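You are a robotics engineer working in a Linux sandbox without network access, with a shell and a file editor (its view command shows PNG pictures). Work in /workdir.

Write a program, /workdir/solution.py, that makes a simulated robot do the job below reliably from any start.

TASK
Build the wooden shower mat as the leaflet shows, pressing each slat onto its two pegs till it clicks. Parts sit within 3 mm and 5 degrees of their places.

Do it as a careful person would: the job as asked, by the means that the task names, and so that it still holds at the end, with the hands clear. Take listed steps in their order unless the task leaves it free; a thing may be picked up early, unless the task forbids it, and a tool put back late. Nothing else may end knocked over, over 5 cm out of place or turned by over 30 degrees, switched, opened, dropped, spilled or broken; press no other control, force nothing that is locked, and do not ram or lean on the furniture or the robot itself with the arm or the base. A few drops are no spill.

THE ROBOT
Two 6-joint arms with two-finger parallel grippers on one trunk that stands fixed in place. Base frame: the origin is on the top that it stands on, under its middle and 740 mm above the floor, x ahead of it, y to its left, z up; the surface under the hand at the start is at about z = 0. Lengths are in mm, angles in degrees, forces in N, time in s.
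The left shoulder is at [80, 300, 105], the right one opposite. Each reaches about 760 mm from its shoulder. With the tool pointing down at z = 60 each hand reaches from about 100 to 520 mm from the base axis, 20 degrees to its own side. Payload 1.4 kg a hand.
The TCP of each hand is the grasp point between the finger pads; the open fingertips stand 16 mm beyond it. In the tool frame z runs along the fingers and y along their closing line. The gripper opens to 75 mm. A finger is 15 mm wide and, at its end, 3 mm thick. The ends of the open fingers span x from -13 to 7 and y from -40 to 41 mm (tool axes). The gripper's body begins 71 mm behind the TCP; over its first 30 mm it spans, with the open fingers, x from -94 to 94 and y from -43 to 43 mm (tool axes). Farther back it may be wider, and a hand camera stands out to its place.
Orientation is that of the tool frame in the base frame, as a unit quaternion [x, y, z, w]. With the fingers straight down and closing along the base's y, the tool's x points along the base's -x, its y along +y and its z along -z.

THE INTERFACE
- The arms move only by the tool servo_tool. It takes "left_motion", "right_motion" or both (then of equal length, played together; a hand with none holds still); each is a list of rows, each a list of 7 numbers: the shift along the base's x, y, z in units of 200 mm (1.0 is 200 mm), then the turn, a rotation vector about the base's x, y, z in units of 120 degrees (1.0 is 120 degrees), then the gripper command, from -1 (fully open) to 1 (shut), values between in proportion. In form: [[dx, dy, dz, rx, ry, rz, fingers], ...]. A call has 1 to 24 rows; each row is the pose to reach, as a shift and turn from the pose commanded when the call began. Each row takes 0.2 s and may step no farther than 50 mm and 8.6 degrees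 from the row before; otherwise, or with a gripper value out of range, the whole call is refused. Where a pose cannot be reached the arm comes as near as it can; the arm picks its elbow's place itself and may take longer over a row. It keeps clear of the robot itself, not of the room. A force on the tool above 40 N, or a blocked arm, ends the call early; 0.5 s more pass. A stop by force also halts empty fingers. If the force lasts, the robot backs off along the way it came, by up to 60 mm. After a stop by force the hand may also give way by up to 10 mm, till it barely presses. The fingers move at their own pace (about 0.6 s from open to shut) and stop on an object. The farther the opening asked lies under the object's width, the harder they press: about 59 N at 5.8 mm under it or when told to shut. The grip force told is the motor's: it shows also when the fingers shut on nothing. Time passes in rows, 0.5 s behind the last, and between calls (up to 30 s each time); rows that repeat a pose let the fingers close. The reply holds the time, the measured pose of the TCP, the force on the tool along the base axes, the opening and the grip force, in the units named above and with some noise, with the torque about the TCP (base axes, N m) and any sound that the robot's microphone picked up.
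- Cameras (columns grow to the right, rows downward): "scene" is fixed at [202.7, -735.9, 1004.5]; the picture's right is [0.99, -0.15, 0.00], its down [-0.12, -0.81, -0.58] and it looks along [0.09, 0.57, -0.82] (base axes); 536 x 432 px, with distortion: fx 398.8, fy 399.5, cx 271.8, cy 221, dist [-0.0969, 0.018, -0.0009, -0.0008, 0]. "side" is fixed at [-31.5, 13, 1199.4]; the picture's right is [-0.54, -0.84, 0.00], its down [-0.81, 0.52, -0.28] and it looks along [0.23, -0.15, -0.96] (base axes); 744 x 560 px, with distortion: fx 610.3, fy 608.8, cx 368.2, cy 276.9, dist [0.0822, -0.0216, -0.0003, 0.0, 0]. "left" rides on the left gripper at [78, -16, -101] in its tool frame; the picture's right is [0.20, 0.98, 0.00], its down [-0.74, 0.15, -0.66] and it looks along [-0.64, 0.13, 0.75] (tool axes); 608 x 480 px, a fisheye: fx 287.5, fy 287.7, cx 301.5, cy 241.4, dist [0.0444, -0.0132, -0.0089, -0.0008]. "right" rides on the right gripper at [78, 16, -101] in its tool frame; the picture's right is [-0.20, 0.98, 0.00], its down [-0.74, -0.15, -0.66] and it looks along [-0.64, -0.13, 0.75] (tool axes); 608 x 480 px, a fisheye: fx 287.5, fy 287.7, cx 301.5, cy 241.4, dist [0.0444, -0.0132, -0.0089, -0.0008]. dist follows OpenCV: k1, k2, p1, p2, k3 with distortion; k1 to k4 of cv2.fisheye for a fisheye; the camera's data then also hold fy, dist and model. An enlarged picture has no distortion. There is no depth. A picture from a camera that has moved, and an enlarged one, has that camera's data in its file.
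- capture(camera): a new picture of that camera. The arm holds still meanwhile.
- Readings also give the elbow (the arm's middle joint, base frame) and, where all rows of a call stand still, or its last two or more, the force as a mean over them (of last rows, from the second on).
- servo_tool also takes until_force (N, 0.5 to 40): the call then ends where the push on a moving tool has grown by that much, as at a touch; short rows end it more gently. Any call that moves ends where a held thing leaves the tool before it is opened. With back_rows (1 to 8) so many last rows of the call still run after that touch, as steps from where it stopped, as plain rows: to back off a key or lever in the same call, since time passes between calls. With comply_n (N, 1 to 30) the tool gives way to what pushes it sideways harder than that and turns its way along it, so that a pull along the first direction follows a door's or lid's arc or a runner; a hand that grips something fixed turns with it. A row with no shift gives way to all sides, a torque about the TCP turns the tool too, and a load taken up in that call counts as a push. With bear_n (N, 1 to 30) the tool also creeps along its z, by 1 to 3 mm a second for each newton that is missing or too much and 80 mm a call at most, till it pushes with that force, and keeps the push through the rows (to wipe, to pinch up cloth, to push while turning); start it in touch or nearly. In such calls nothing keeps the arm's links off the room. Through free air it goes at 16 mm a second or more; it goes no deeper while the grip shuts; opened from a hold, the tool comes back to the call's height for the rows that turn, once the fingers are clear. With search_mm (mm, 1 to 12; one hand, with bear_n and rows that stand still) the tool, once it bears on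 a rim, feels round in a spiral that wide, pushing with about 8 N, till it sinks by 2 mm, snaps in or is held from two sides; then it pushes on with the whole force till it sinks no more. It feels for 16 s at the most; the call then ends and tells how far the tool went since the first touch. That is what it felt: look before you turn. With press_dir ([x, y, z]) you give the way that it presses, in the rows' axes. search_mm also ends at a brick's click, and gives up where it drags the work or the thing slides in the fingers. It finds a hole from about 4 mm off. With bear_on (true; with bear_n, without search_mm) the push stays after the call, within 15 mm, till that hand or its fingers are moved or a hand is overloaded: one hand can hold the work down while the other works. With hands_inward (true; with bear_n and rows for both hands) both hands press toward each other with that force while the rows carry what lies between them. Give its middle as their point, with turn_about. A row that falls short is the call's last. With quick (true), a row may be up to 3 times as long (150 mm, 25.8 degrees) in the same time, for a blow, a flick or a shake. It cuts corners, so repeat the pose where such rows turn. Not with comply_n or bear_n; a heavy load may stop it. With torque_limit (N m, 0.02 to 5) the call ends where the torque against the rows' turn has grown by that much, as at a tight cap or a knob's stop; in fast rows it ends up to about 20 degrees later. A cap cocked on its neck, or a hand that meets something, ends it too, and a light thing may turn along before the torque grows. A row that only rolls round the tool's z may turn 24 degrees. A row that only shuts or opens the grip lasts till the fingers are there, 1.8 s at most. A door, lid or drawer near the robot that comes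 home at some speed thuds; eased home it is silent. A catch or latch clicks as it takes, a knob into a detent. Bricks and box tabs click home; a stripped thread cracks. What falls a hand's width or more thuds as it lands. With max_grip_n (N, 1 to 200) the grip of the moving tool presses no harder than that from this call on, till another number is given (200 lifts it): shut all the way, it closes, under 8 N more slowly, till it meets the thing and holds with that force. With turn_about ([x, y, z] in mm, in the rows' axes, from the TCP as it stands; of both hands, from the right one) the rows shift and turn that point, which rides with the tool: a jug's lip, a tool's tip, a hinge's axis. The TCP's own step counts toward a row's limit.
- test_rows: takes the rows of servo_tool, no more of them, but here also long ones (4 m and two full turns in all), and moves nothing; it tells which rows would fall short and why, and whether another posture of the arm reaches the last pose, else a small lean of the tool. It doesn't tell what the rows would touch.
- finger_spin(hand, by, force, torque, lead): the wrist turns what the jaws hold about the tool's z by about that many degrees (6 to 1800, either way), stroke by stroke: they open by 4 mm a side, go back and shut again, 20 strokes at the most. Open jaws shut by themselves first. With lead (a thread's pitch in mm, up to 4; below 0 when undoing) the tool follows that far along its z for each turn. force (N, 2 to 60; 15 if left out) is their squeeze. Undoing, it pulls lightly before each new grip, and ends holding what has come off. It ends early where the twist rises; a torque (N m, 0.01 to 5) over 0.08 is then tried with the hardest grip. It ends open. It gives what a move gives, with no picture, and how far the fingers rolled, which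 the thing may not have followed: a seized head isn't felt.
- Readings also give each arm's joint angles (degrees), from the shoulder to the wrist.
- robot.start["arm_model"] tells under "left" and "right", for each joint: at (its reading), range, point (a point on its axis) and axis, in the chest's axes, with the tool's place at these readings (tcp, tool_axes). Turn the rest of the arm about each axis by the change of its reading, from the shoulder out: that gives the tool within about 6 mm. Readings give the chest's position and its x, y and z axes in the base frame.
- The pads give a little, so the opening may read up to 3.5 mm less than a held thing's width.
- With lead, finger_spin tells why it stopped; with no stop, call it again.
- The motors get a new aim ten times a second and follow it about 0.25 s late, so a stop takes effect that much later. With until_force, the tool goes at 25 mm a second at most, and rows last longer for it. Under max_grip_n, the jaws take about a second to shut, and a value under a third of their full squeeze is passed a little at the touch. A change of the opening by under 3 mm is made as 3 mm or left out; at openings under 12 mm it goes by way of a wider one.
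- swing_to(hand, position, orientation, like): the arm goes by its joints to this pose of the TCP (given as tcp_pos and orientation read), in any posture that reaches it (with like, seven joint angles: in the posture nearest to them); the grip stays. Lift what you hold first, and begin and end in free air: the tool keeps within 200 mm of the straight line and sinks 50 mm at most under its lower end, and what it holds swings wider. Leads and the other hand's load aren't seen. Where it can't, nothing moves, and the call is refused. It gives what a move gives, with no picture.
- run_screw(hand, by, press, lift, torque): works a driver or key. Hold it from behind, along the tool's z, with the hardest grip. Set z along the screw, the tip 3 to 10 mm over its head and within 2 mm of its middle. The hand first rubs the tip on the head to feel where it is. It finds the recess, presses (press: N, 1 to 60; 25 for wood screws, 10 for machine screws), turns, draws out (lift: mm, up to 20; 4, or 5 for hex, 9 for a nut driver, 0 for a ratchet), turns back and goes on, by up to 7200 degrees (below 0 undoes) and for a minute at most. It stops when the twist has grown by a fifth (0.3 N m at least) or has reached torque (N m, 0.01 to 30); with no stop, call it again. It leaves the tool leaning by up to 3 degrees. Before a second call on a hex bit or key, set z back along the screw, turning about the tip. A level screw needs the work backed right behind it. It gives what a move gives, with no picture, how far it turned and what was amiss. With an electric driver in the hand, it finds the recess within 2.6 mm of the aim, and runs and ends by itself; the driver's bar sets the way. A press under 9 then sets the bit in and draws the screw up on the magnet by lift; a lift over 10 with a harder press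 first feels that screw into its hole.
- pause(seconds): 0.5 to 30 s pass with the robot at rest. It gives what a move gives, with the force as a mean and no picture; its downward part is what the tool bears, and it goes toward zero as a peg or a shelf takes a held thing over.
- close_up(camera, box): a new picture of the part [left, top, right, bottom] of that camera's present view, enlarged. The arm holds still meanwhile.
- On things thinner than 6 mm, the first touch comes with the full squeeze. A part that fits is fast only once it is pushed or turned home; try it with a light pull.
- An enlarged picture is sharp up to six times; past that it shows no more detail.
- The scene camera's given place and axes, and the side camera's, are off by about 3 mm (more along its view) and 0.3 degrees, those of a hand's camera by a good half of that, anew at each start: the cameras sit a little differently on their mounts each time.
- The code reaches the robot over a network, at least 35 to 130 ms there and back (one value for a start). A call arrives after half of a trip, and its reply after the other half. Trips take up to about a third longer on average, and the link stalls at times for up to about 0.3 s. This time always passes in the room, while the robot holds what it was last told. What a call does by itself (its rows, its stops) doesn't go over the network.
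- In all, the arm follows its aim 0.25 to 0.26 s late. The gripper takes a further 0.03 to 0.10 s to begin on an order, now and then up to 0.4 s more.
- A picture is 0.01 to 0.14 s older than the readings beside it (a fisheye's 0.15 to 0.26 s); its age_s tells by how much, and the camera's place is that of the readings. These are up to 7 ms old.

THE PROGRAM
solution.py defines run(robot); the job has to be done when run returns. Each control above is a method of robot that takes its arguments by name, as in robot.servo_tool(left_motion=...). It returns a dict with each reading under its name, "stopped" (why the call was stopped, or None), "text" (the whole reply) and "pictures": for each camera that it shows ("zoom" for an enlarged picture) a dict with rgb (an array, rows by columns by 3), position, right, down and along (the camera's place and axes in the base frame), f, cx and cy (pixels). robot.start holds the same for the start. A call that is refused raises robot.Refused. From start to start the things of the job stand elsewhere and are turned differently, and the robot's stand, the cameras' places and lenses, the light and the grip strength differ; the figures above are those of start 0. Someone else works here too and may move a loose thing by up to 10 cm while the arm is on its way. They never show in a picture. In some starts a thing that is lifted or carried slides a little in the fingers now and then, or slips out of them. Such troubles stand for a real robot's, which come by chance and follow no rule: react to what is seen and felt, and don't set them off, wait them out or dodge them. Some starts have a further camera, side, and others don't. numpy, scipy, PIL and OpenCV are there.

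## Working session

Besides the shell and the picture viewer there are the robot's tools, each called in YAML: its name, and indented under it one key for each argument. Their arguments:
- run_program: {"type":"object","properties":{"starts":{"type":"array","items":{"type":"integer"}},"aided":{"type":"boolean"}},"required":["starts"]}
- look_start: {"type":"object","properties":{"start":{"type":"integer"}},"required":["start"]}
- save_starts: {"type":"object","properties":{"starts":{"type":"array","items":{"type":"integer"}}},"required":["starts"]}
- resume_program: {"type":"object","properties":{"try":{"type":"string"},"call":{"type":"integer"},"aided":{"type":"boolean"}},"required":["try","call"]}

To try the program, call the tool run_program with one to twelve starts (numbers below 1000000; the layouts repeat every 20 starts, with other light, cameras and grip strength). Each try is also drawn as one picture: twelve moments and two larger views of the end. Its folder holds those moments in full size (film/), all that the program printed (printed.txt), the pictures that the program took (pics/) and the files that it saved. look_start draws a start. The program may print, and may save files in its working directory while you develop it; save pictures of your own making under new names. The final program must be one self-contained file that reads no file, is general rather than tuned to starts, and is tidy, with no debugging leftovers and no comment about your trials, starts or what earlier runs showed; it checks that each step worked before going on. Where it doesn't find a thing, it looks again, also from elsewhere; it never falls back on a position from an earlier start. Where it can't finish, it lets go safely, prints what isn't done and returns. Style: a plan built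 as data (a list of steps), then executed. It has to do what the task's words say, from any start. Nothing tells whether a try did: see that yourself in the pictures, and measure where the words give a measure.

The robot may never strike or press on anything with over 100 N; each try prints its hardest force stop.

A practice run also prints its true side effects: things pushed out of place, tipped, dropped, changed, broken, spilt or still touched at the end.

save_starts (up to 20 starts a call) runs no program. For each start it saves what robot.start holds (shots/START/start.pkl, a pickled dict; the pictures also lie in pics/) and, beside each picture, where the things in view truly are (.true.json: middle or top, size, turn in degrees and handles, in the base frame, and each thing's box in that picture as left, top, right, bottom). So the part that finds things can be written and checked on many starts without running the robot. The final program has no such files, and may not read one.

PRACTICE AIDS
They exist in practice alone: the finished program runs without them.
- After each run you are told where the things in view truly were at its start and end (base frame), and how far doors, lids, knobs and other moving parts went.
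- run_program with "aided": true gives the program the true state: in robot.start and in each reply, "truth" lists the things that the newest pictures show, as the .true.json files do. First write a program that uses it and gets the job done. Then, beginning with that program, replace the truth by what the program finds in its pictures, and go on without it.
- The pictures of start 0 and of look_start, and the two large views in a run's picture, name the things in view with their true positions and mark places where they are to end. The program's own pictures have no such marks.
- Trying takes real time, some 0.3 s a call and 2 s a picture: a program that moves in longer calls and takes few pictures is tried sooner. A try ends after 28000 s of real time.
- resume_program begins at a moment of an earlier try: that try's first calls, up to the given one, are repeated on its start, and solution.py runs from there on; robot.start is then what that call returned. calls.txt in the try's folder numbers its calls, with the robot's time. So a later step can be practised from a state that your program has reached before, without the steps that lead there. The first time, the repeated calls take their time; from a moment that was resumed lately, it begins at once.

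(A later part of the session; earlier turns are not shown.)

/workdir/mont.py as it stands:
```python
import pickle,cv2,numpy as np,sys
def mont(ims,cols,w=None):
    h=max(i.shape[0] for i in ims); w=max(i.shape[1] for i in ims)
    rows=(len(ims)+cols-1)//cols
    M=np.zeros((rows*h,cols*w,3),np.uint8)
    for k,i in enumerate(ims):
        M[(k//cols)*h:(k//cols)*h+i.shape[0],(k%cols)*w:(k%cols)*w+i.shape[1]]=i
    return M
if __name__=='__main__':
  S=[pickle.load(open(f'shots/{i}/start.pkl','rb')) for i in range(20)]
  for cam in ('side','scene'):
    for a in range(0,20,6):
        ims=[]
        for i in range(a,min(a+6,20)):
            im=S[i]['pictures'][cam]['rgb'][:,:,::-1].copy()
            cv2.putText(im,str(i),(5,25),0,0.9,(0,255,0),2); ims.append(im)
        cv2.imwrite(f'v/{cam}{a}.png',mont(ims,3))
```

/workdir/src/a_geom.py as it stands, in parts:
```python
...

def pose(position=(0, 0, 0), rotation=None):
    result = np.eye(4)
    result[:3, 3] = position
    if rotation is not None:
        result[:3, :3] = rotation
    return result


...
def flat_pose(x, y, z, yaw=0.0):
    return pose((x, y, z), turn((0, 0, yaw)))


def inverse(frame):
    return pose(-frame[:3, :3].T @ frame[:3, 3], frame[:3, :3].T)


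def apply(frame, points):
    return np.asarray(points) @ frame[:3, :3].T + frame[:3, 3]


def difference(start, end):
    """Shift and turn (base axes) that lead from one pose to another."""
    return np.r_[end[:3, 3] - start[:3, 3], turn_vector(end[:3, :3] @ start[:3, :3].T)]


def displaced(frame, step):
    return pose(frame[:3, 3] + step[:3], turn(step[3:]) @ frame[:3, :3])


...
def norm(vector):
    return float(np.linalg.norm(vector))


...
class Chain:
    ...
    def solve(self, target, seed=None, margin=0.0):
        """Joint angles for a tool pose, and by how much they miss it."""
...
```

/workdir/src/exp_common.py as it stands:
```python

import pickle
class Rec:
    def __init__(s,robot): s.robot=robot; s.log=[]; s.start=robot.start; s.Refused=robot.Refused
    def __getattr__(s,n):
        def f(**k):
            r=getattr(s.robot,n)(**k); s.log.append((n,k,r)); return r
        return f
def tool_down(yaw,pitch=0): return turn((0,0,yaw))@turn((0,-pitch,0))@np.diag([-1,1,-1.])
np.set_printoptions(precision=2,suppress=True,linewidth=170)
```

run_program:
  starts: [0]

```text
start 0: the program ran to its end; ended at 114 s after 90 calls; force stops 0; side effects: none; picture: runs/005_start0/film.png
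truly, at the start (base frame, mm): cream slat middle [252.0, 167.0, 20.0], turned -14.0 degrees; cream slat middle [290.0, -336.0, 20.0], turned 0.0 degrees; cream slat middle [460.0, 378.0, 20.0], turned 31.0 degrees; cream slat middle [453.0, -260.0, 20.0], turned 0.0 degrees; orange slat middle [248.0, 352.0, 20.0], turned -131.0 degrees; orange slat middle [220.0, -240.0, 20.0], turned 171.0 degrees; orange slat middle [498.0, 277.0, 20.0], turned -178.0 degrees; orange slat middle [519.0, -506.0, 14.0], turned 30.0 degrees; brown slat middle [290.0, 246.0, 20.0], turned 0.0 degrees; brown slat middle [213.0, -481.0, 18.0], turned 173.0 degrees; brown slat middle [453.0, 170.0, 20.0], turned 0.0 degrees; brown slat middle [429.0, -370.0, 20.0], turned -105.0 degrees; drainage grid middle [370.0, -45.0, 20.0], turned -90.0 degrees; shower mat kit board middle [370.0, -45.0, 10.0], turned -90.0 degrees; leaflet middle [642.0, -65.0, 133.0], turned -90.0 degrees
truly, at the end (base frame, mm): cream slat middle [252.0, 167.0, 20.0], turned -14.0 degrees; cream slat middle [290.0, -336.0, 20.0], turned 0.0 degrees; cream slat middle [460.0, 378.0, 20.0], turned 31.0 degrees; cream slat middle [453.0, -260.0, 20.0], turned 0.0 degrees; orange slat middle [248.0, 352.0, 20.0], turned -131.0 degrees; orange slat middle [220.0, -240.0, 20.0], turned 171.0 degrees; orange slat middle [498.0, 277.0, 20.0], turned -178.0 degrees; orange slat middle [519.0, -506.0, 14.0], turned 30.0 degrees; brown slat middle [290.0, 246.0, 20.0], turned 0.0 degrees; brown slat middle [213.0, -481.0, 18.0], turned 173.0 degrees; brown slat middle [453.0, 170.0, 20.0], turned 0.0 degrees; brown slat middle [429.0, -370.0, 20.0], turned -105.0 degrees; drainage grid middle [370.0, -45.0, 20.0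], turned -90.0 degrees; shower mat kit board middle [370.0, -45.0, 10.0], turned -90.0 degrees; leaflet middle [642.0, -65.0, 133.0], turned -90.0 degrees
65 1.23 0.68 1.03 1.07] [ -6.58   6.63 -13.29] [ 0.9 -2.9 -2.7]
ramp 71.7 [ 51.9   23.57  82.67  70.75  89.   -38.1 ] [0.4  1.8  1.09 0.81 1.02 1.05] [ -5.72   7.2  -13.74] [-0.8 -0.6 -3.9]
ramp 72.5 [ 51.4   23.07  82.17  70.25  88.5  -38.6 ] [0.62 1.61 1.6  0.56 1.25 1.27] [ -7.12   7.45 -15.07] [-1.7 -1.8 -2.8]
ramp 73.2 [ 50.9   22.57  81.67  69.75  88.   -39.1 ] [0.39 1.96 1.03 0.84 1.21 1.14] [ -5.23   7.11 -15.17] [ 0.3 -1.5 -4. ]
ramp 74.2 [ 51.15  22.82  81.92  70.    88.25 -38.85] [0.13 1.58 0.76 0.5  0.88 0.8 ] [ -2.87   5.54 -11.95] [ 1.5 -3.3 -1.5]
ramp 75.0 [ 51.4   23.07  82.17  70.25  88.5  -38.6 ] [0.1  1.41 0.39 0.42 0.73 0.6 ] [-1.62  3.85 -9.47] [ 3.  -3.  -1.5]
ramp 75.8 [ 51.65  23.32  82.42  70.5   88.75 -38.35] [-0.07  1.18  0.14  0.15  0.48  0.44] [ 0.13  2.34 -7.23] [ 3.9 -6.3  0.7]
ramp 76.5 [ 51.9   23.57  82.67  70.75  89.   -38.1 ] [-0.29  0.91 -0.08 -0.    0.22  0.05] [ 1.88  1.5  -4.94] [ 2.8 -3.3 -0.3]
ramp 77.3 [ 52.15  23.82  82.92  71.    89.25 -37.85] [-0.48  0.63 -0.24 -0.29  0.09 -0.14] [ 3.82  0.43 -2.79] [ 4.  -2.   0.7]
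ramp 78.2 [ 52.4   24.07  83.17  71.25  89.5  -37.6 ] [-0.51  0.35 -0.43 -0.58 -0.16 -0.33] [ 4.85 -1.55 -0.68] [ 3.8 -3.7  1.6]
ramp 79.0 [ 52.65  24.32  83.42  71.5   89.75 -37.35] [-0.47  0.21 -0.78 -0.73 -0.42 -0.54] [ 5.58 -3.97  1.28] [ 4.  -3.5  2.2]
ramp 79.7 [ 52.9   24.57  83.67  71.75  90.   -37.1 ] [-0.5  -0.05 -0.88 -0.78 -0.71 -0.81] [ 5.7 -5.   2.9] [ 3.9 -1.4  1.6]
ramp 80.5 [ 52.9   24.57  83.67  71.75  90.   -37.1 ] [-0.49 -0.09 -0.81 -0.8  -0.71 -0.8 ] [ 5.5 -4.9  2.9] [ 3.  -1.7  1.8]
ramp 81.2 [ 52.9   24.57  83.67  71.75  90.   -37.1 ] [-0.47 -0.11 -0.77 -0.83 -0.71 -0.79] [ 5.4 -4.9  2.8] [ 2.4 -1.7  2.6]
dither 86.7 [ 52.94  24.53  83.87  71.78  89.84 -36.99] [-0.11 -0.11 -0.25 -0.34 -0.23 -0.26] [ 1.72 -2.06  1.25] [0.  0.1 0.4]
dither 92.1 [ 53.29  24.85  83.46  71.37  89.81 -37.09] [ 0.06 -0.25 -0.04  0.11  0.03  0.03] [-0.34 -0.05  1.64] [-0.9 -0.1  0.7]
dither 97.5 [ 52.2   24.5   83.3   71.53  89.84 -37.19] [ 0.06  0.03  0.11  0.03 -0.    0.11] [-0.76  0.25 -0.59] [-0.6  2.2 -1.5]
dither 102.9 [ 53.02  24.88  83.64  72.16  89.8  -36.99] [ 0.15 -0.32  0.18 -0.18  0.26  0.  ] [ 0.   -0.18  1.16] [ 1.  -2.1  0.7]
dither 108.3 [ 53.17  24.6   83.45  71.47  89.86 -37.03] [ 0.12  0.22  0.15 -0.11  0.28  0.  ] [-0.09  0.25 -1.76] [-1.1  0.9 -2.1]
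dither 113.8 [ 52.6   24.5   83.63  71.91  90.06 -36.99] [-0.05  0.33  0.04  0.06  0.1  -0.13] [ 0.23  0.82 -1.97] [-0.6  1.7 -2.1]
```

```bash
cd /workdir; cat runs/*5_start0/printed.txt | cut -c1-150
```

```text
go 2.0 [30.16 25.9  80.77 64.65 95.   29.78] [-0.12 -0.96  0.79  0.98 -1.43 -1.82] [-8.1  2.2  2.9] [-3.5  3.1 -0.6]
ramp 2.7 [30.66 26.4  81.28 65.14 95.5  30.28] [-0.42 -1.39  0.28  0.31 -0.94 -0.93] [-1.74  1.76  7.66] [-2.   3.2  0.4]
ramp 3.5 [31.16 26.9  81.78 65.64 96.   30.78] [-0.52 -1.56 -0.17 -0.22 -1.06 -1.27] [ 2.26 -0.   10.56] [0.  2.1 2.5]
ramp 4.2 [31.66 27.4  82.28 66.14 96.5  31.28] [-0.43 -1.47 -0.5  -0.8  -0.89 -0.85] [ 5.69 -2.57 11.11] [0.4 1.9 2.7]
ramp 5.0 [32.16 27.9  82.78 66.64 97.   31.78] [-0.56 -1.54 -0.46 -1.14 -1.07 -0.94] [ 7.05 -3.06 11.  ] [1.  0.7 3. ]
ramp 5.8 [31.91 27.65 82.53 66.39 96.75 31.53] [-0.3  -0.97 -0.12 -0.72 -0.77 -0.65] [ 3.42 -2.    6.27] [-2.5  3.2  0. ]
ramp 6.6 [31.66 27.4  82.28 66.14 96.5  31.28] [-0.13 -0.63 -0.04 -0.29 -0.58 -0.36] [ 1.09 -1.37  4.01] [-8.   5.3 -2.9]
ramp 7.3 [31.41 27.15 82.03 65.89 96.25 31.03] [ 0.08 -0.41  0.2  -0.11 -0.27 -0.16] [-0.93 -0.87  1.7 ] [-7.1  4.4 -1.7]
ramp 8.1 [31.16 26.9  81.78 65.64 96.   30.78] [ 0.21 -0.27  0.56  0.04  0.03  0.08] [-2.94  0.2  -0.64] [-3.5  2.  -1.7]
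ramp 8.9 [30.91 26.65 81.53 65.39 95.75 30.53] [0.37 0.   0.73 0.34 0.28 0.36] [-5.04  0.84 -3.02] [-3.7  1.5 -1.4]
ramp 9.6 [30.66 26.4  81.28 65.14 95.5  30.28] [0.35 0.19 0.81 0.49 0.44 0.55] [-5.64  1.76 -4.54] [-5.7  1.5 -3. ]
ramp 10.4 [30.41 26.15 81.03 64.89 95.25 30.03] [0.53 0.53 0.5  0.79 0.66 0.71] [-5.92  1.14 -5.4 ] [-4.8  2.6 -3.1]
ramp 11.1 [30.16 25.9  80.78 64.64 95.   29.78] [0.39 0.73 0.75 0.97 0.94 0.79] [-6.7  3.5 -7.8] [-1.1 -0.3 -1.8]
ramp 12.0 [29.91 25.65 80.53 64.39 94.75 29.53] [0.35 0.85 1.06 0.74 0.94 0.85] [ -6.96   3.83 -10.03] [ 1.9 -2.4 -1.9]
ramp 12.8 [29.66 25.4  80.28 64.14 94.5  29.28] [0.46 1.14 1.27 0.92 1.08 1.08] [ -8.72   4.23 -12.9 ] [-3.8  0.  -4.4]
ramp 13.5 [29.41 25.15 80.03 63.89 94.25 29.03] [0.38 1.4  0.84 1.22 0.96 0.88] [ -8.06   4.19 -12.81] [-1.  -0.1 -2.9]
ramp 14.3 [29.16 24.9  79.78 63.64 94.   28.78] [0.41 1.55 1.16 1.   1.03 0.67] [ -8.49   4.53 -15.36] [ 0.9 -3.1 -3.1]
ramp 15.0 [28.66 24.4  79.28 63.14 93.5  28.28] [0.2  1.37 1.78 0.61 1.06 0.78] [ -8.51   6.03 -17.26] [ 1.9 -2.8 -2.7]
ramp 16.0 [28.16 23.9  78.78 62.64 93.   27.78] [0.35 1.83 0.41 1.06 1.12 1.01] [ -5.26   3.   -14.51] [ 1.9 -1.9 -3.6]
ramp 16.8 [28.41 24.15 79.03 62.89 93.25 28.03] [0.01 1.57 0.18 0.79 0.57 0.47] [ -2.99   3.08 -11.51] [ 2.4 -2.  -2.1]
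ramp 17.5 [28.66 24.4  79.28 63.14 93.5  28.28] [-0.18  1.33 -0.08  0.54  0.34  0.28] [-0.81  2.73 -8.56] [ 4.1 -2.6 -1.1]
ramp 18.3 [28.91 24.65 79.53 63.39 93.75 28.53] [-0.18  1.1  -0.3   0.31  0.22  0.15] [ 0.8   1.64 -5.94] [ 6.1 -4.1  1. ]
ramp 19.1 [29.16 24.9  79.78 63.64 94.   28.78] [-0.34  0.93 -0.4   0.15  0.07 -0.12] [ 2.11  1.83 -4.26] [ 8.3 -3.9  3.3]
ramp 19.8 [29.41 25.15 80.03 63.89 94.25 29.03] [-0.48  0.61 -0.4  -0.18 -0.22 -0.37] [ 3.44  1.39 -2.11] [ 2.2  0.3 -1.5]
ramp 20.6 [29.66 25.4  80.28 64.14 94.5  29.28] [-0.63  0.41 -0.68 -0.35 -0.52 -0.63] [5.28 0.73 0.5 ] [ 5.4 -1.3  1.9]
ramp 21.3 [29.91 25.65 80.53 64.39 94.75 29.53] [-0.51  0.18 -0.9  -0.58 -0.62 -0.75] [ 6.44 -1.17  2.97] [ 3.5 -1.8  1.6]
ramp 22.1 [30.16 25.9  80.78 64.64 95.   29.78] [-0.41 -0.04 -1.12 -0.77 -0.88 -0.87] [ 7.3 -3.3  5.4] [ 4.1 -0.8  3. ]
ramp 22.9 [30.16 25.9  80.78 64.64 95.   29.78] [-0.35 -0.12 -0.97 -0.88 -0.72 -0.83] [ 7.2 -3.2  5.2] [ 3.5 -0.7  2.9]
ramp 23.6 [30.16 25.9  80.78 64.64 95.   29.78] [-0.34 -0.14 -0.94 -0.89 -0.72 -0.82] [ 7.1 -3.2  5.2] [ 3.4 -1.1  1.8]
dither 29.0 [30.2  25.86 80.97 64.68 94.84 29.89] [ 0.04 -0.    0.06 -0.14 -0.16 -0.12] [-0.08 -0.69 -0.24] [-0.6 -0.2  0.3]
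dither 34.5 [30.55 26.18 80.56 64.26 94.82 29.79] [-0.07 -0.32  0.38  0.25 -0.06 -0.13] [-2.17  1.68  0.38] [-2.3 -0.1 -0.6]
dither 39.9 [29.46 25.83 80.4  64.42 94.84 29.69] [ 0.08  0.01  0.36  0.06 -0.04  0.06] [-1.96  0.3  -1.68] [-2.   2.1 -0.9]
dither 45.3 [30.28 26.21 80.74 65.05 94.81 29.89] [-0.06  0.35  0.32 -0.21  0.07 -0.09] [-0.31  0.94 -3.62] [ 2.1 -1.5 -0.2]
dither 50.7 [30.43 25.93 80.55 64.37 94.87 29.85] [-0.05  0.61  0.31 -0.02  0.17 -0.06] [-0.92  1.55 -5.31] [ 1.4 -1.4 -1. ]
dither 56.1 [29.86 25.84 80.73 64.81 95.07 29.89] [ 0.06  0.73 -0.08  0.19  0.06 -0.09] [-0.75  0.24 -4.3 ] [-2.1  0.7 -1. ]
go 59.3 [ 52.9   24.57  83.67  71.75  90.   -37.1 ] [-0.24  1.59 -0.46 -1.21  0.94  2.02] [ 5.7 -2.6 -7.7] [ 6.9 -7.7  1.2]
ramp 60.1 [ 53.4   25.07  84.17  72.25  90.5  -36.6 ] [-0.2   1.18 -0.31 -1.19  0.48  0.62] [ 5.02 -3.03 -6.19] [ 4.8 -7.6  1.3]
ramp 60.9 [ 53.9   25.57  84.67  72.75  91.   -36.1 ] [-0.18  0.69 -0.56 -1.21  0.09  0.17] [ 5.2  -5.05 -2.75] [ 4.7 -5.7  2. ]
ramp 61.6 [ 54.4   26.07  85.17  73.25  91.5  -35.6 ] [-0.16  0.22 -0.42 -1.32 -0.35 -0.29] [ 4.35 -5.95 -1.08] [ 4.  -4.5  1.2]
ramp 62.4 [ 54.9   26.57  85.67  73.75  92.   -35.1 ] [-0.35 -0.18 -0.33 -1.34 -0.82 -0.71] [ 4.25 -5.92  0.32] [ 2.6 -2.2  1.4]
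ramp 63.2 [ 54.65  26.32  85.42  73.5   91.75 -35.35] [-0.13 -0.    0.02 -0.9  -0.61 -0.5 ] [ 1.61 -3.43 -1.26] [ 0.7 -0.7  0.2]
ramp 64.0 [ 54.4   26.07  85.17  73.25  91.5  -35.6 ] [ 0.08  0.25  0.24 -0.63 -0.36 -0.28] [-0.25 -1.95 -2.98] [ 0.4 -0.3 -1.8]
ramp 64.7 [ 54.15  25.82  84.92  73.    91.25 -35.85] [ 0.12  0.5   0.45 -0.33 -0.1  -0.08] [-1.32  0.21 -4.64] [-1.9  1.5 -1.7]
ramp 65.5 [ 53.9   25.57  84.67  72.75  91.   -36.1 ] [ 0.27  0.68  0.71 -0.16  0.06  0.22] [-3.    1.55 -6.35] [-1.  -0.1 -3. ]
ramp 66.2 [ 53.65  25.32  84.42  72.5   90.75 -36.35] [ 0.51  0.89  0.87 -0.    0.35  0.38] [-4.38  2.27 -7.8 ] [-3.4  1.5 -3.9]
ramp 67.1 [ 53.4   25.07  84.17  72.25  90.5  -36.6 ] [0.53 1.08 1.08 0.1  0.53 0.65] [-5.18  3.67 -9.49] [-0.3 -0.5 -3.1]
ramp 67.8 [ 53.15  24.82  83.92  72.    90.25 -36.85] [0.53 1.35 0.89 0.4  0.73 0.88] [ -5.19   4.34 -10.12] [-1.6  0.7 -4.3]
ramp 68.6 [ 52.9   24.57  83.67  71.75  90.   -37.1 ] [0.53 1.5  0.98 0.55 0.93 0.88] [ -5.4   5.5 -11.2] [-1.9  0.  -4. ]
ramp 69.4 [ 52.65  24.32  83.42  71.5   89.75 -37.35] [0.52 1.65 1.12 0.53 1.03 1.18] [ -5.72   6.13 -12.62] [ 1.  -4.1 -2.6]
ramp 70.2 [ 52.4   24.07  83.17  71.25  89.5  -37.6 ] [0.55 1.84 1.19 0.86 0.97 1.04] [ -6.95   7.25 -13.88] [-1.1 -1.3 -4.9]
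ramp 70.9 [ 52.15  23.82  82.92  71.    89.25 -37.85] [0.58 1.65 1.23 0.68 1.03 1.07] [ -6.58   6.63 -13.29] [ 0.9 -2.9 -2.7]
ramp 71.7 [ 51.9   23.57  82.67  70.75  89.   -38.1 ] [0.4  1.8  1.09 0.81 1.02 1.05] [ -5.72   7.2  -13.74] [-0.8 -0.6 -3.9]
ramp 72.5 [ 51.4   23.07  82.17  70.25  88.5  -38.6 ] [0.62 1.61 1.6  0.56 1.25 1.27] [ -7.12   7.45 -15.07] [-1.7 -1.8 -2.8]
ramp 73.2 [ 50.9   22.57  81.67  69.75  88.   -39.1 ] [0.39 1.96 1.03 0.84 1.21 1.14] [ -5.23   7.11 -15.17] [ 0.3 -1.5 -4. ]
ramp 74.2 [ 51.15  22.82  81.92  70.    88.25 -38.85] [0.13 1.58 0.76 0.5  0.88 0.8 ] [ -2.87   5.54 -11.95] [ 1.5 -3.3 -1.5]
ramp 75.0 [ 51.4   23.07  82.17  70.25  88.5  -38.6 ] [0.1  1.41 0.39 0.42 0.73 0.6 ] [-1.62  3.85 -9.47] [ 3.  -3.  -1.5]
ramp 75.8 [ 51.65  23.32  82.42  70.5   88.75 -38.35] [-0.07  1.18  0.14  0.15  0.48  0.44] [ 0.13  2.34 -7.23] [ 3.9 -6.3  0.7]
ramp 76.5 [ 51.9   23.57  82.67  70.75  89.   -38.1 ] [-0.29  0.91 -0.08 -0.    0.22  0.05] [ 1.88  1.5  -4.94] [ 2.8 -3.3 -0.3]
ramp 77.3 [ 52.15  23.82  82.92  71.    89.25 -37.85] [-0.48  0.63 -0.24 -0.29  0.09 -0.14] [ 3.82  0.43 -2.79] [ 4.  -2.   0.7]
ramp 78.2 [ 52.4   24.07  83.17  71.25  89.5  -37.6 ] [-0.51  0.35 -0.43 -0.58 -0.16 -0.33] [ 4.85 -1.55 -0.68] [ 3.8 -3.7  1.6]
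ramp 79.0 [ 52.65  24.32  83.42  71.5   89.75 -37.35] [-0.47  0.21 -0.78 -0.73 -0.42 -0.54] [ 5.58 -3.97  1.28] [ 4.  -3.5  2.2]
ramp 79.7 [ 52.9   24.57  83.67  71.75  90.   -37.1 ] [-0.5  -0.05 -0.88 -0.78 -0.71 -0.81] [ 5.7 -5.   2.9] [ 3.9 -1.4  1.6]
ramp 80.5 [ 52.9   24.57  83.67  71.75  90.   -37.1 ] [-0.49 -0.09 -0.81 -0.8  -0.71 -0.8 ] [ 5.5 -4.9  2.9] [ 3.  -1.7  1.8]
ramp 81.2 [ 52.9   24.57  83.67  71.75  90.   -37.1 ] [-0.47 -0.11 -0.77 -0.83 -0.71 -0.79] [ 5.4 -4.9  2.8] [ 2.4 -1.7  2.6]
dither 86.7 [ 52.94  24.53  83.87  71.78  89.84 -36.99] [-0.11 -0.11 -0.25 -0.34 -0.23 -0.26] [ 1.72 -2.06  1.25] [0.  0.1 0.4]
dither 92.1 [ 53.29  24.85  83.46  71.37  89.81 -37.09] [ 0.06 -0.25 -0.04  0.11  0.03  0.03] [-0.34 -0.05  1.64] [-0.9 -0.1  0.7]
dither 97.5 [ 52.2   24.5   83.3   71.53  89.84 -37.19] [ 0.06  0.03  0.11  0.03 -0.    0.11] [-0.76  0.25 -0.59] [-0.6  2.2 -1.5]
dither 102.9 [ 53.02  24.88  83.64  72.16  89.8  -36.99] [ 0.15 -0.32  0.18 -0.18  0.26  0.  ] [ 0.   -0.18  1.16] [ 1.  -2.1  0.7]
dither 108.3 [ 53.17  24.6   83.45  71.47  89.86 -37.03] [ 0.12  0.22  0.15 -0.11  0.28  0.  ] [-0.09  0.25 -1.76] [-1.1  0.9 -2.1]
dither 113.8 [ 52.6   24.5   83.63  71.91  90.06 -36.99] [-0.05  0.33  0.04  0.06  0.1  -0.13] [ 0.23  0.82 -1.97] [-0.6  1.7 -2.1]
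```

```bash
cd /workdir
cat > src/b_vision.py <<'E'


# ---------------------------------------------------------------- the kit (mm, in the grid's frame)

SLAT = np.array([140.0, 40.0, 16.0])
BOARD_TOP, BAR_TOP, PEG_TOP, STOP_TOP = 12.0, 18.0, 28.0, 20.0
BOARD_HALF = (165.0, 430.0)
PEG_RADIUS, PEG_OFFSET = 4.4, 45.0
COLOURS = {"cream": (205, 170, 120), "orange": (165, 85, 40), "brown": (72, 45, 36),
           "board": (125, 128, 118), "bar": (54, 54, 56), "peg": (205, 200, 192),
           "stop": (200, 158, 45), "table": (180, 158, 128)}
MATERIALS = list(COLOURS)


def box(frame, size, material):
    return frame, np.asarray(size, float) / 2, MATERIALS.index(material)


def block(x, y, length, width, low, high, material, yaw=0.0):
    return box(flat_pose(0, 0, 0, yaw) @ pose((x, y, (low + high) / 2)), (length, width, high - low), material)


def moved(frame, boxes):
    return [(frame @ own, half, material) for own, half, material in boxes]


def slat_model(colour):
    return [box(np.eye(4), SLAT, colour)]


def seat_pose(quarter, across):
    """Where a slat sits when it is home."""
    return flat_pose(0, 0, 0, 90 * quarter) @ pose((76, across, BAR_TOP + SLAT[2] / 2))


def grid_model():
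    boxes = [block(0, 0, 304, 6, BOARD_TOP, BAR_TOP, "bar", yaw) for yaw in (0, 90)]
    for yaw in (0, 90, 180, 270):
        boxes.append(block(149, 0, 6, 304, BOARD_TOP, BAR_TOP, "bar", yaw))
        boxes += [block(x, 76, 16, 152, BOARD_TOP, BAR_TOP, "bar", yaw) for x in (31, 121)]
        boxes += [block(76, y, 152, 6, BOARD_TOP, BAR_TOP, "bar", yaw) for y in (26, 76, 126)]
    return boxes


def stop_model():
    return [block(157, y, 8, length, BOARD_TOP, STOP_TOP, "stop", yaw)
            for yaw in (0, 90, 180, 270) for y, length in ((0, 36), (143, 36), (-143, 36))]


def board_model():
    return [block(0, 0, 2 * BOARD_HALF[0], 2 * BOARD_HALF[1], 0, BOARD_TOP, "board"),
            block(0, 0, 3000, 3000, -20, 0, "table")]


PEGS = np.array([apply(seat_pose(quarter, across), (along, 0, 0))[:2]
                 for quarter in range(4) for across in (26, 76, 126) for along in (-PEG_OFFSET, PEG_OFFSET)])


def peg_model():
    return [block(x, y, 2 * PEG_RADIUS, 2 * PEG_RADIUS, BAR_TOP, PEG_TOP, "peg") for x, y in PEGS]


# ---------------------------------------------------------------- pictures

def features(rgb):
    """Brightness and two hues on a log scale, where light and colour cast only add a constant."""
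    red, green, blue = np.moveaxis(np.log(np.asarray(rgb, np.float32) + 10), -1, 0)
    return np.stack([(red + green + blue) / 6, 1.5 * (red - green), green - blue], -1)


LOOKS = features(list(COLOURS.values()))
FINGER = np.array([(x, y, z) for z, xs, ys in ((18, (-6, 7), (-1.5, 5)), (-7, (-30, 8), (-1.5, 10)),
                                               (-62, (-62, 10), (-1.5, 31)))
                   for x in xs for y in ys], float)


class View:
    """A picture with its camera's pose; for a hand's camera, with the parts that the hand hides."""

    def __init__(self, picture, tool=None, gap=None):
        self.rgb = picture["rgb"]
        self.image = features(cv2.GaussianBlur(self.rgb.astype(np.float32), (0, 0), 0.7))
        axes = np.array([picture["right"], picture["down"], picture["along"]]).T
        self.camera = pose(picture["position"], Rotation.from_matrix(axes).as_matrix())
        self.focal = np.array([picture["f"], picture.get("fy", picture["f"])])
        self.centre = np.array([picture["cx"], picture["cy"]])
        self.model, self.dist = picture.get("model"), picture.get("dist")
        self.tool = tool
        self.clear = np.full(self.rgb.shape[:2], 255, np.uint8)
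        if self.model == "fisheye":
            cv2.circle(self.clear, tuple(int(c) for c in self.centre), 515, 0, 400)
        if tool is not None:
            self.hide_hand(gap)
        self.clear = cv2.erode(self.clear, np.ones((5, 5), np.uint8), borderValue=0)

    def hide_hand(self, gap):
        shares = np.linspace(0, 1, 8)[:, None, None, None]
        for side in (-1, 1):
            corners = (FINGER + (0, gap / 2, 0)) * (1, side, 1)
            points = (corners[:, None] * shares + corners[None] * (1 - shares)).reshape(-1, 3)
            hull = cv2.convexHull(self.project(apply(self.tool, points)).round().astype(np.int32))
            cv2.fillConvexPoly(self.clear, hull, 0)
        rim = self.project(apply(self.tool, [(24, y, -69) for y in np.linspace(-110, 110, 23)]))
        below = rim[[-1, 0]] + (0, 4 * self.rgb.shape[0])
        cv2.fillPoly(self.clear, [np.vstack([rim, below]).round().astype(np.int32)], 0)

    def project(self, points):
        x, y, z = np.moveaxis(apply(inverse(self.camera), points), -1, 0)
        if self.model == "fisheye":
            radius = np.maximum(np.hypot(x, y), 1e-9)
            angle = np.minimum(np.arctan2(radius, z), 1.4)
            scale = angle * np.polyval(np.r_[self.dist[::-1], 1], angle ** 2) / radius
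            x, y = x * scale, y * scale
        else:
            x, y = x / np.maximum(z, 1.0), y / np.maximum(z, 1.0)
            if self.model is not None:
                k1, k2, p1, p2, k3 = self.dist
                r2 = np.minimum(x * x + y * y, 2.0)
                scale = 1 + r2 * (k1 + r2 * (k2 + r2 * k3))
                x, y = (x * scale + 2 * p1 * x * y + p2 * (r2 + 2 * x * x),
                        y * scale + p1 * (r2 + 2 * y * y) + 2 * p2 * x * y)
        return np.clip(np.stack([x, y], -1) * self.focal + self.centre, -1e4, 1e4)

    def sample(self, pixels):
        pixels = pixels.astype(np.float32)
        return cv2.remap(self.image, pixels[..., 0], pixels[..., 1], cv2.INTER_LINEAR,
                         borderMode=cv2.BORDER_REPLICATE)

    def shows(self, pixels):
        height, width = self.clear.shape
        columns, rows = np.moveaxis(pixels.round().astype(int), -1, 0)
        return self.clear[rows.clip(0, height - 1), columns.clip(0, width - 1)] > 0


def cast(eye, targets, boxes):
    """The first box on the way from the eye through each target (-1: none), and its depth (1: the target)."""
    rays = (targets - eye).astype(np.float32)
    depth, first = np.full(len(rays), np.inf, np.float32), np.full(len(rays), -1)
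    for index, (frame, half, _) in enumerate(boxes):
        origin = ((eye - frame[:3, 3]) @ frame[:3, :3]).astype(np.float32)[:, None]
        slope = 1 / (frame[:3, :3].T.astype(np.float32) @ rays.T + np.float32(1e-9))
        middle, reach = -origin * slope, np.abs(slope) * half.astype(np.float32)[:, None]
        enter, leave = (middle - reach).max(0), (middle + reach).min(0)
        hit = (enter < leave) & (enter > 0) & (enter < depth)
        depth[hit], first[hit] = enter[hit], index
    return first, depth


def outline(boxes, eye, spacing):
    """Points on the boxes' outlines as seen from the eye, with the edge's direction and the box's number."""
    points, directions, owners = [np.zeros((0, 3))], [np.zeros((0, 3))], [np.zeros(0, int)]
    for index, (frame, half, material) in enumerate(boxes):
        if MATERIALS[material] in ("peg", "table"):
            continue
        local_eye = apply(inverse(frame), eye)
        for axis, a, b in ((0, 1, 2), (1, 2, 0), (2, 0, 1)):
            count = max(2, int(2 * half[axis] / spacing))
            for sign_a, sign_b in itertools.product((-1, 1), repeat=2):
                if (sign_a * local_eye[a] > half[a]) == (sign_b * local_eye[b] > half[b]):
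                    continue
                line = np.zeros((count, 3))
                line[:, axis] = ((np.arange(count) + 0.5) * 2 / count - 1) * half[axis]
                line[:, a], line[:, b] = sign_a * half[a], sign_b * half[b]
                points.append(apply(frame, line))
                directions.append(np.tile(frame[:3, axis], (count, 1)))
                owners.append(np.full(count, index))
    return np.vstack(points), np.vstack(directions), np.concatenate(owners)


class Edges:
    """The visible edges of a body in one view, and where the picture has them."""

    def __init__(self, view, body, others, spacing, reach):
        self.view = view
        eye, boxes = view.camera[:3, 3], body + others
        points, directions, owners = outline(body, eye, spacing)
        keep = view.shows(view.project(points))
        points, directions, owners = points[keep], directions[keep], owners[keep]
        across = np.cross(directions, points - eye)
        across /= np.linalg.norm(across, axis=1, keepdims=True)
        pixels = view.project(points)
        tangents = view.project(points + 0.1 * directions) - pixels
        normals = tangents[:, ::-1] * (1, -1) / np.linalg.norm(tangents, axis=1, keepdims=True)
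        scale = ((view.project(points + 0.1 * across) - pixels) * normals).sum(1) * 10
        across = across / scale[:, None]
        materials = np.array([material for _, _, material in boxes] + [-1])
        hits = [cast(eye, points + across * offset, boxes) for offset in (-2.5, -0.3, 0.3, 2.5)]
        seen = [materials[first] for first, _ in hits]
        keep = (seen[0] == seen[1]) & (seen[2] == seen[3]) & (seen[1] != seen[2])
        keep &= np.minimum(hits[1][1], hits[2][1]) > 1 - 12 / np.linalg.norm(points - eye, axis=1)
        keep &= (hits[1][0] == owners) | (hits[2][0] == owners)
        for side in seen[1:3]:
            keep &= (side >= 0) & (side != MATERIALS.index("peg"))
        self.points, self.normals, self.pixels = points[keep], normals[keep], pixels[keep]
        self.directions, self.owners, self.scale = directions[keep], owners[keep], np.abs(scale[keep])
        self.sides = np.stack([seen[1][keep], seen[2][keep]], 1)
        self.found = self.search(LOOKS[self.sides[:, 1]] - LOOKS[self.sides[:, 0]], reach)

    def search(self, contrast, reach):
        """Up to three places along each normal (pixels; far off: none) with the expected change of colour."""
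        if not len(self.points):
            return np.zeros((0, 3))
        offsets = np.arange(-reach - 2.5, reach + 2.6, 0.5)
        line = self.pixels[:, None] + offsets[:, None] * self.normals[:, None]
        along = self.normals[:, None, ::-1] * (1, -1)
        profile = sum(self.view.sample(line + shift * along) for shift in (-1, 0, 1)) / 3
        size = np.linalg.norm(contrast, axis=1, keepdims=True)
        change = profile[:, 4:] - profile[:, :-4]
        score = (change * (contrast / size)[:, None]).sum(2)
        alike = score > 0.5 * np.linalg.norm(change, axis=2)
        score = np.where(self.view.shows(line[:, 2:-2]), score, 0)
        left, middle, right = score[:, :-2], score[:, 1:-1], score[:, 2:]
        peak = (middle > left) & (middle >= right) & alike[:, 1:-1] & (left != 0) & (right != 0)
        peak &= middle > np.maximum(0.15 * size, 0.025)
        strength = np.where(peak, middle, 0)
        strength[strength < 0.4 * strength.max(1, keepdims=True)] = 0
        place = offsets[3:-3] + 0.25 * (left - right) / np.minimum(left - 2 * middle + right, -1e-9)
        best = np.argsort(-strength, axis=1)[:, :3]
        return np.where(np.take_along_axis(strength, best, 1) > 0, np.take_along_axis(place, best, 1), 1e3)

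    def residuals(self, change):
        """How far each edge point lies from the nearest place found, once the body has moved by change."""
        shift = ((self.view.project(apply(change, self.points)) - self.pixels) * self.normals).sum(1)
        misses = self.found - shift[:, None]
        return np.take_along_axis(misses, np.abs(misses).argmin(1)[:, None], 1)[:, 0]

    def jacobian(self, pivot):
        gradient = np.stack([((self.view.project(self.points + 0.1 * axis) - self.pixels) * self.normals).sum(1)
                             for axis in np.eye(3)], 1) * 10
        return np.hstack([gradient, np.radians(np.cross(self.points - pivot, gradient))])


class Fit:
    """The pose of a body that best matches the edges in some views, starting from a guess.

    doubt: how far off the guess may be (mm and degrees, in the guess's own axes, about pivot).
    reaches: how far the edges are searched in each round (pixels).
    """

    def __init__(self, views, model, guess, doubt, others=(), reaches=(12, 6, 3), spacing=3.0, pivot=None):
        pivot = guess[:3, 3] if pivot is None else pivot
        axes = np.kron(np.eye(2), guess[:3, :3])
        prior = axes @ np.diag(4 / np.asarray(doubt, float) ** 2) @ axes.T
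        self.pose, total = guess, np.zeros(6)
        for reach in reaches:
            fixed = others(self.pose) if callable(others) else list(others)
            self.edges = [Edges(view, moved(self.pose, model), fixed, spacing, reach) for view in views]
            jacobian = np.vstack([edges.jacobian(pivot + total[:3]) for edges in self.edges])
            about, step = pose(pivot + total[:3]), np.zeros(6)
            for width in np.geomspace(reach * 1.2, max(reach / 3, 1.2), 8):
                change = displaced(about, step) @ inverse(about)
                misses = np.concatenate([edges.residuals(change) for edges in self.edges])
                weights = np.maximum(1 - (misses / width) ** 2, 0) ** 2 / max(width / 2, 1) ** 2
                self.information = (jacobian.T * weights) @ jacobian
                step = step + np.linalg.solve(self.information + prior,
                                              jacobian.T @ (weights * misses) - prior @ (total + step))
            change = displaced(about, step) @ inverse(about)
            self.pose, total = change @ self.pose, total + step
        self.misses = np.concatenate([edges.residuals(change) for edges in self.edges])
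        self.count = int((np.abs(self.misses) < 1.5).sum())
        self.share = self.count / max(len(self.misses), 1)
        self.spread = np.sqrt(np.diag(axes.T @ np.linalg.inv(self.information + prior) @ axes)) * 2
E
cat > dev.py <<'E'
import pickle,glob,sys,json,time
for f in sorted(glob.glob('/workdir/src/[a-z]_*.py')): exec(compile(open(f).read(),f,'exec'))
from mont import mont
np.set_printoptions(precision=2,suppress=True,linewidth=170)
def rd(r,hand): return pose(r[hand+'_tcp_pos'],Rotation.from_quat(r[hand+'_orientation']).as_matrix())
def draw(view,fit,k=0,z=2,gamma=0.7):
    im=(255*(view.rgb/255.)**gamma).astype(np.uint8)[:,:,::-1].copy()
    im[view.clear==0]=(im[view.clear==0]*0.7).astype(np.uint8)+np.uint8([50,0,0])
    im=cv2.resize(im,None,fx=z,fy=z,interpolation=cv2.INTER_CUBIC)
    for f in (fit if isinstance(fit,list) else [fit]):
        e=f.edges[k]; n0=sum(len(x.points) for x in f.edges[:k]); m=f.misses[n0:n0+len(e.points)]
        for p,a in zip(e.pixels,m):
            c=(0,255,0) if abs(a)<0.7 else (0,255,255) if abs(a)<1.5 else (0,0,255)
            cv2.circle(im,(int(round((p[0]+.5)*z-.5)),int(round((p[1]+.5)*z-.5))),1,c,-1)
    return im
def handviews(log,hand):
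    last=None
    for i,(n,k,r) in enumerate(log):
        if hand+'_tcp_pos' in r: last=r
        if n in('capture','close_up') and k['camera']==hand and last is not None:
            yield i,last,View(list(r['pictures'].values())[0],rd(last,hand),last[hand+'_finger_gap'])
E
cat > t1.py <<'E'
from dev import *
L=pickle.load(open('runs/003_start0/log.pkl','rb'))+pickle.load(open('runs/005_start0/log.pkl','rb'))[0]
G=flat_pose(370,-45,0); ims=[]
model=grid_model()+stop_model()+board_model()+peg_model()
for i,r,v in handviews(L,'left'):
    t=time.time()
    f=Fit([v],model,G,[10,10,10,4,4,4],reaches=(25,20,12,6,3),pivot=v.tool[:3,3])
    true=G@inverse(f.pose)@v.tool
    print(i,np.array(r['left_joint angles']),difference(v.tool,true),f.count,round(f.share,2),round(time.time()-t,2))
    ims.append(draw(v,f,z=1.5))
cv2.imwrite('v/a.png',mont([ims[i] for i in (0,2,3,4)],2))
E
python3 t1.py
```

```text
1 [27.3 36.1  0.  61.8 80.5 88.9 25.9] [  0.76 -11.73   8.33   3.32   1.37   1.07] 617 0.39 0.13
4 [31.1 48.2  0.  43.7 85.2 89.5 31. ] [ 1.06  9.11 -0.86  1.98  1.34  1.5 ] 1263 0.86 0.12
7 [ 40.8  49.5   0.   45.6  69.2 103.6  39.6] [ -6.35 -13.36  -2.95   3.15   3.06   1.19] 559 0.42 0.11
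10 [ 47.6  35.2   0.   72.8  73.1  90.3 -43. ] [10.89  3.77 -7.91 -1.9   1.41 -3.47] 255 0.21 0.11
13 [ 60.   20.4   0.   92.6  66.9  89.9 -30.2] [ 8.11 -7.91  1.82  3.14  1.    0.21] 639 0.45 0.12
16 [ 53.8   5.8   0.  111.1  45.8  77.3 -34.2] [ 7.92  2.29 -4.32 -2.71  3.19  1.06] 438 0.29 0.13
19 [32.  43.7  0.  57.  80.  90.4 32.6] [ 1.79  3.04  3.92  1.29 -0.02 -0.09] 1267 0.9 0.11
28 [31.6 46.2  0.  52.1 82.8 90.4 33. ] [0.32 5.84 0.04 2.17 1.36 1.14] 1185 0.88 0.11
37 [31.8 46.3  0.  54.  82.9 90.4 33.2] [1.53 7.77 0.18 2.26 1.46 1.31] 1095 0.89 0.11
46 [31.5 46.3  0.  56.4 82.1 90.4 33.2] [ 0.02  6.81 -1.07  2.44  1.62  1.17] 943 0.91 0.1
55 [31.8 46.2  0.  56.2 82.1 90.4 33.3] [ 1.7   8.51 -0.76  2.39  1.56  1.4 ] 980 0.9 0.1
64 [31.8 46.1  0.  54.1 82.8 90.5 33.3] [ 2.18  8.05 -1.5   2.28  1.42  1.46] 1108 0.9 0.11
73 [31.8 46.1  0.  53.7 82.7 90.5 33.3] [ 0.83  8.35 -0.56  2.37  1.6   1.41] 1130 0.91 0.11
78 [ 48.2  14.2   0.  108.6  56.1  94.1  51.2] [ 0.63  8.84  8.09  0.84 -1.49  0.9 ] 356 0.32 0.1
79 [ 48.2  14.2   0.  108.6  56.1  94.1  51.2] [ 5.12  0.1  -0.13  0.74  2.86  0.77] 139 0.35 0.07
87 [31.6 26.3  0.  82.4 65.5 95.9 30.8] [ 1.82 10.24  1.13  1.7   1.23  1.68] 1085 0.93 0.11
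96 [30.5 26.6  0.  81.6 65.5 95.9 30.6] [-2.58  7.61 -1.84  2.29  1.76  1.36] 1054 0.94 0.11
103 [28.4 25.7  0.  79.2 63.7 94.  28.7] [-2.13  7.91 -3.79  2.25  1.95  1.56] 1134 0.91 0.11
114 [29.8 25.8  0.  79.8 63.7 94.2 28.9] [-0.77  9.83 -2.36  1.92  1.86  1.57] 1146 0.92 0.11
116 [30.2 25.8  0.  81.1 64.4 94.7 29.7] [-1.8   8.39 -2.01  2.07  1.77  1.33] 1137 0.94 0.11
118 [30.5 25.8  0.  81.  64.4 94.7 29.7] [-1.58  8.62 -2.    2.07  1.78  1.43] 1145 0.94 0.11
120 [29.5 25.8  0.  80.9 64.4 94.7 29.7] [-1.56  8.74 -2.02  2.03  1.85  1.47] 1054 0.93 0.11
122 [30.2 26.6  0.  81.1 64.8 95.  29.7] [-1.87  8.41 -2.01  2.17  1.74  1.35] 1084 0.93 0.11
124 [30.4 26.5  0.  80.9 64.4 95.  29.8] [-1.56  9.05 -2.48  2.13  1.78  1.47] 1096 0.94 0.11
126 [29.9 26.5  0.  80.8 64.9 95.1 29.8] [-1.17  9.27 -2.19  2.05  1.8   1.53] 1037 0.93 0.11
132 [ 54.5  26.3   0.   85.5  72.3  91.1 -35.9] [10.27 -4.01 -1.01  0.94  0.14 -0.65] 327 0.29 0.11
141 [ 53.4  26.2   0.   84.5  72.4  90.9 -36.3] [ 5.63 -9.66 -1.36  2.28  0.83  1.04] 447 0.39 0.11
148 [ 51.3  24.6   0.   82.7  70.6  89.2 -38. ] [ 4.47 -3.84 -3.44  0.58  1.16 -0.07] 475 0.32 0.13
159 [ 52.4  24.5   0.   82.9  71.   89.4 -37.9] [ 7.76  0.62 -1.74 -2.3   0.5  -0.98] 395 0.27 0.12
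161 [ 52.8  24.5   0.   83.5  71.5  89.7 -37.3] [  6.99 -10.16  -0.95   1.97   0.8    1.12] 581 0.41 0.12
163 [ 53.3  24.5   0.   83.5  71.4  89.8 -37.1] [ 5.04 -4.92 -1.51 -2.38 -0.29  1.33] 439 0.3 0.12
165 [ 52.3  24.5   0.   83.5  71.5  89.8 -37.1] [  6.41 -10.36  -1.05   2.05   0.85   1.1 ] 581 0.41 0.12
167 [ 53.2  24.6   0.   83.8  72.   90.  -37. ] [ 7.45 -9.08 -0.59  2.09  0.86  1.24] 544 0.4 0.12
169 [ 53.3  24.8   0.   83.6  71.4  90.1 -37. ] [  7.18 -10.03  -0.94   2.06   0.79   1.18] 549 0.4 0.11
171 [ 52.6  24.8   0.   83.7  71.9  90.3 -37.1] [ 7.57 -9.75 -0.68  1.9   0.76  1.24] 551 0.4 0.12
```

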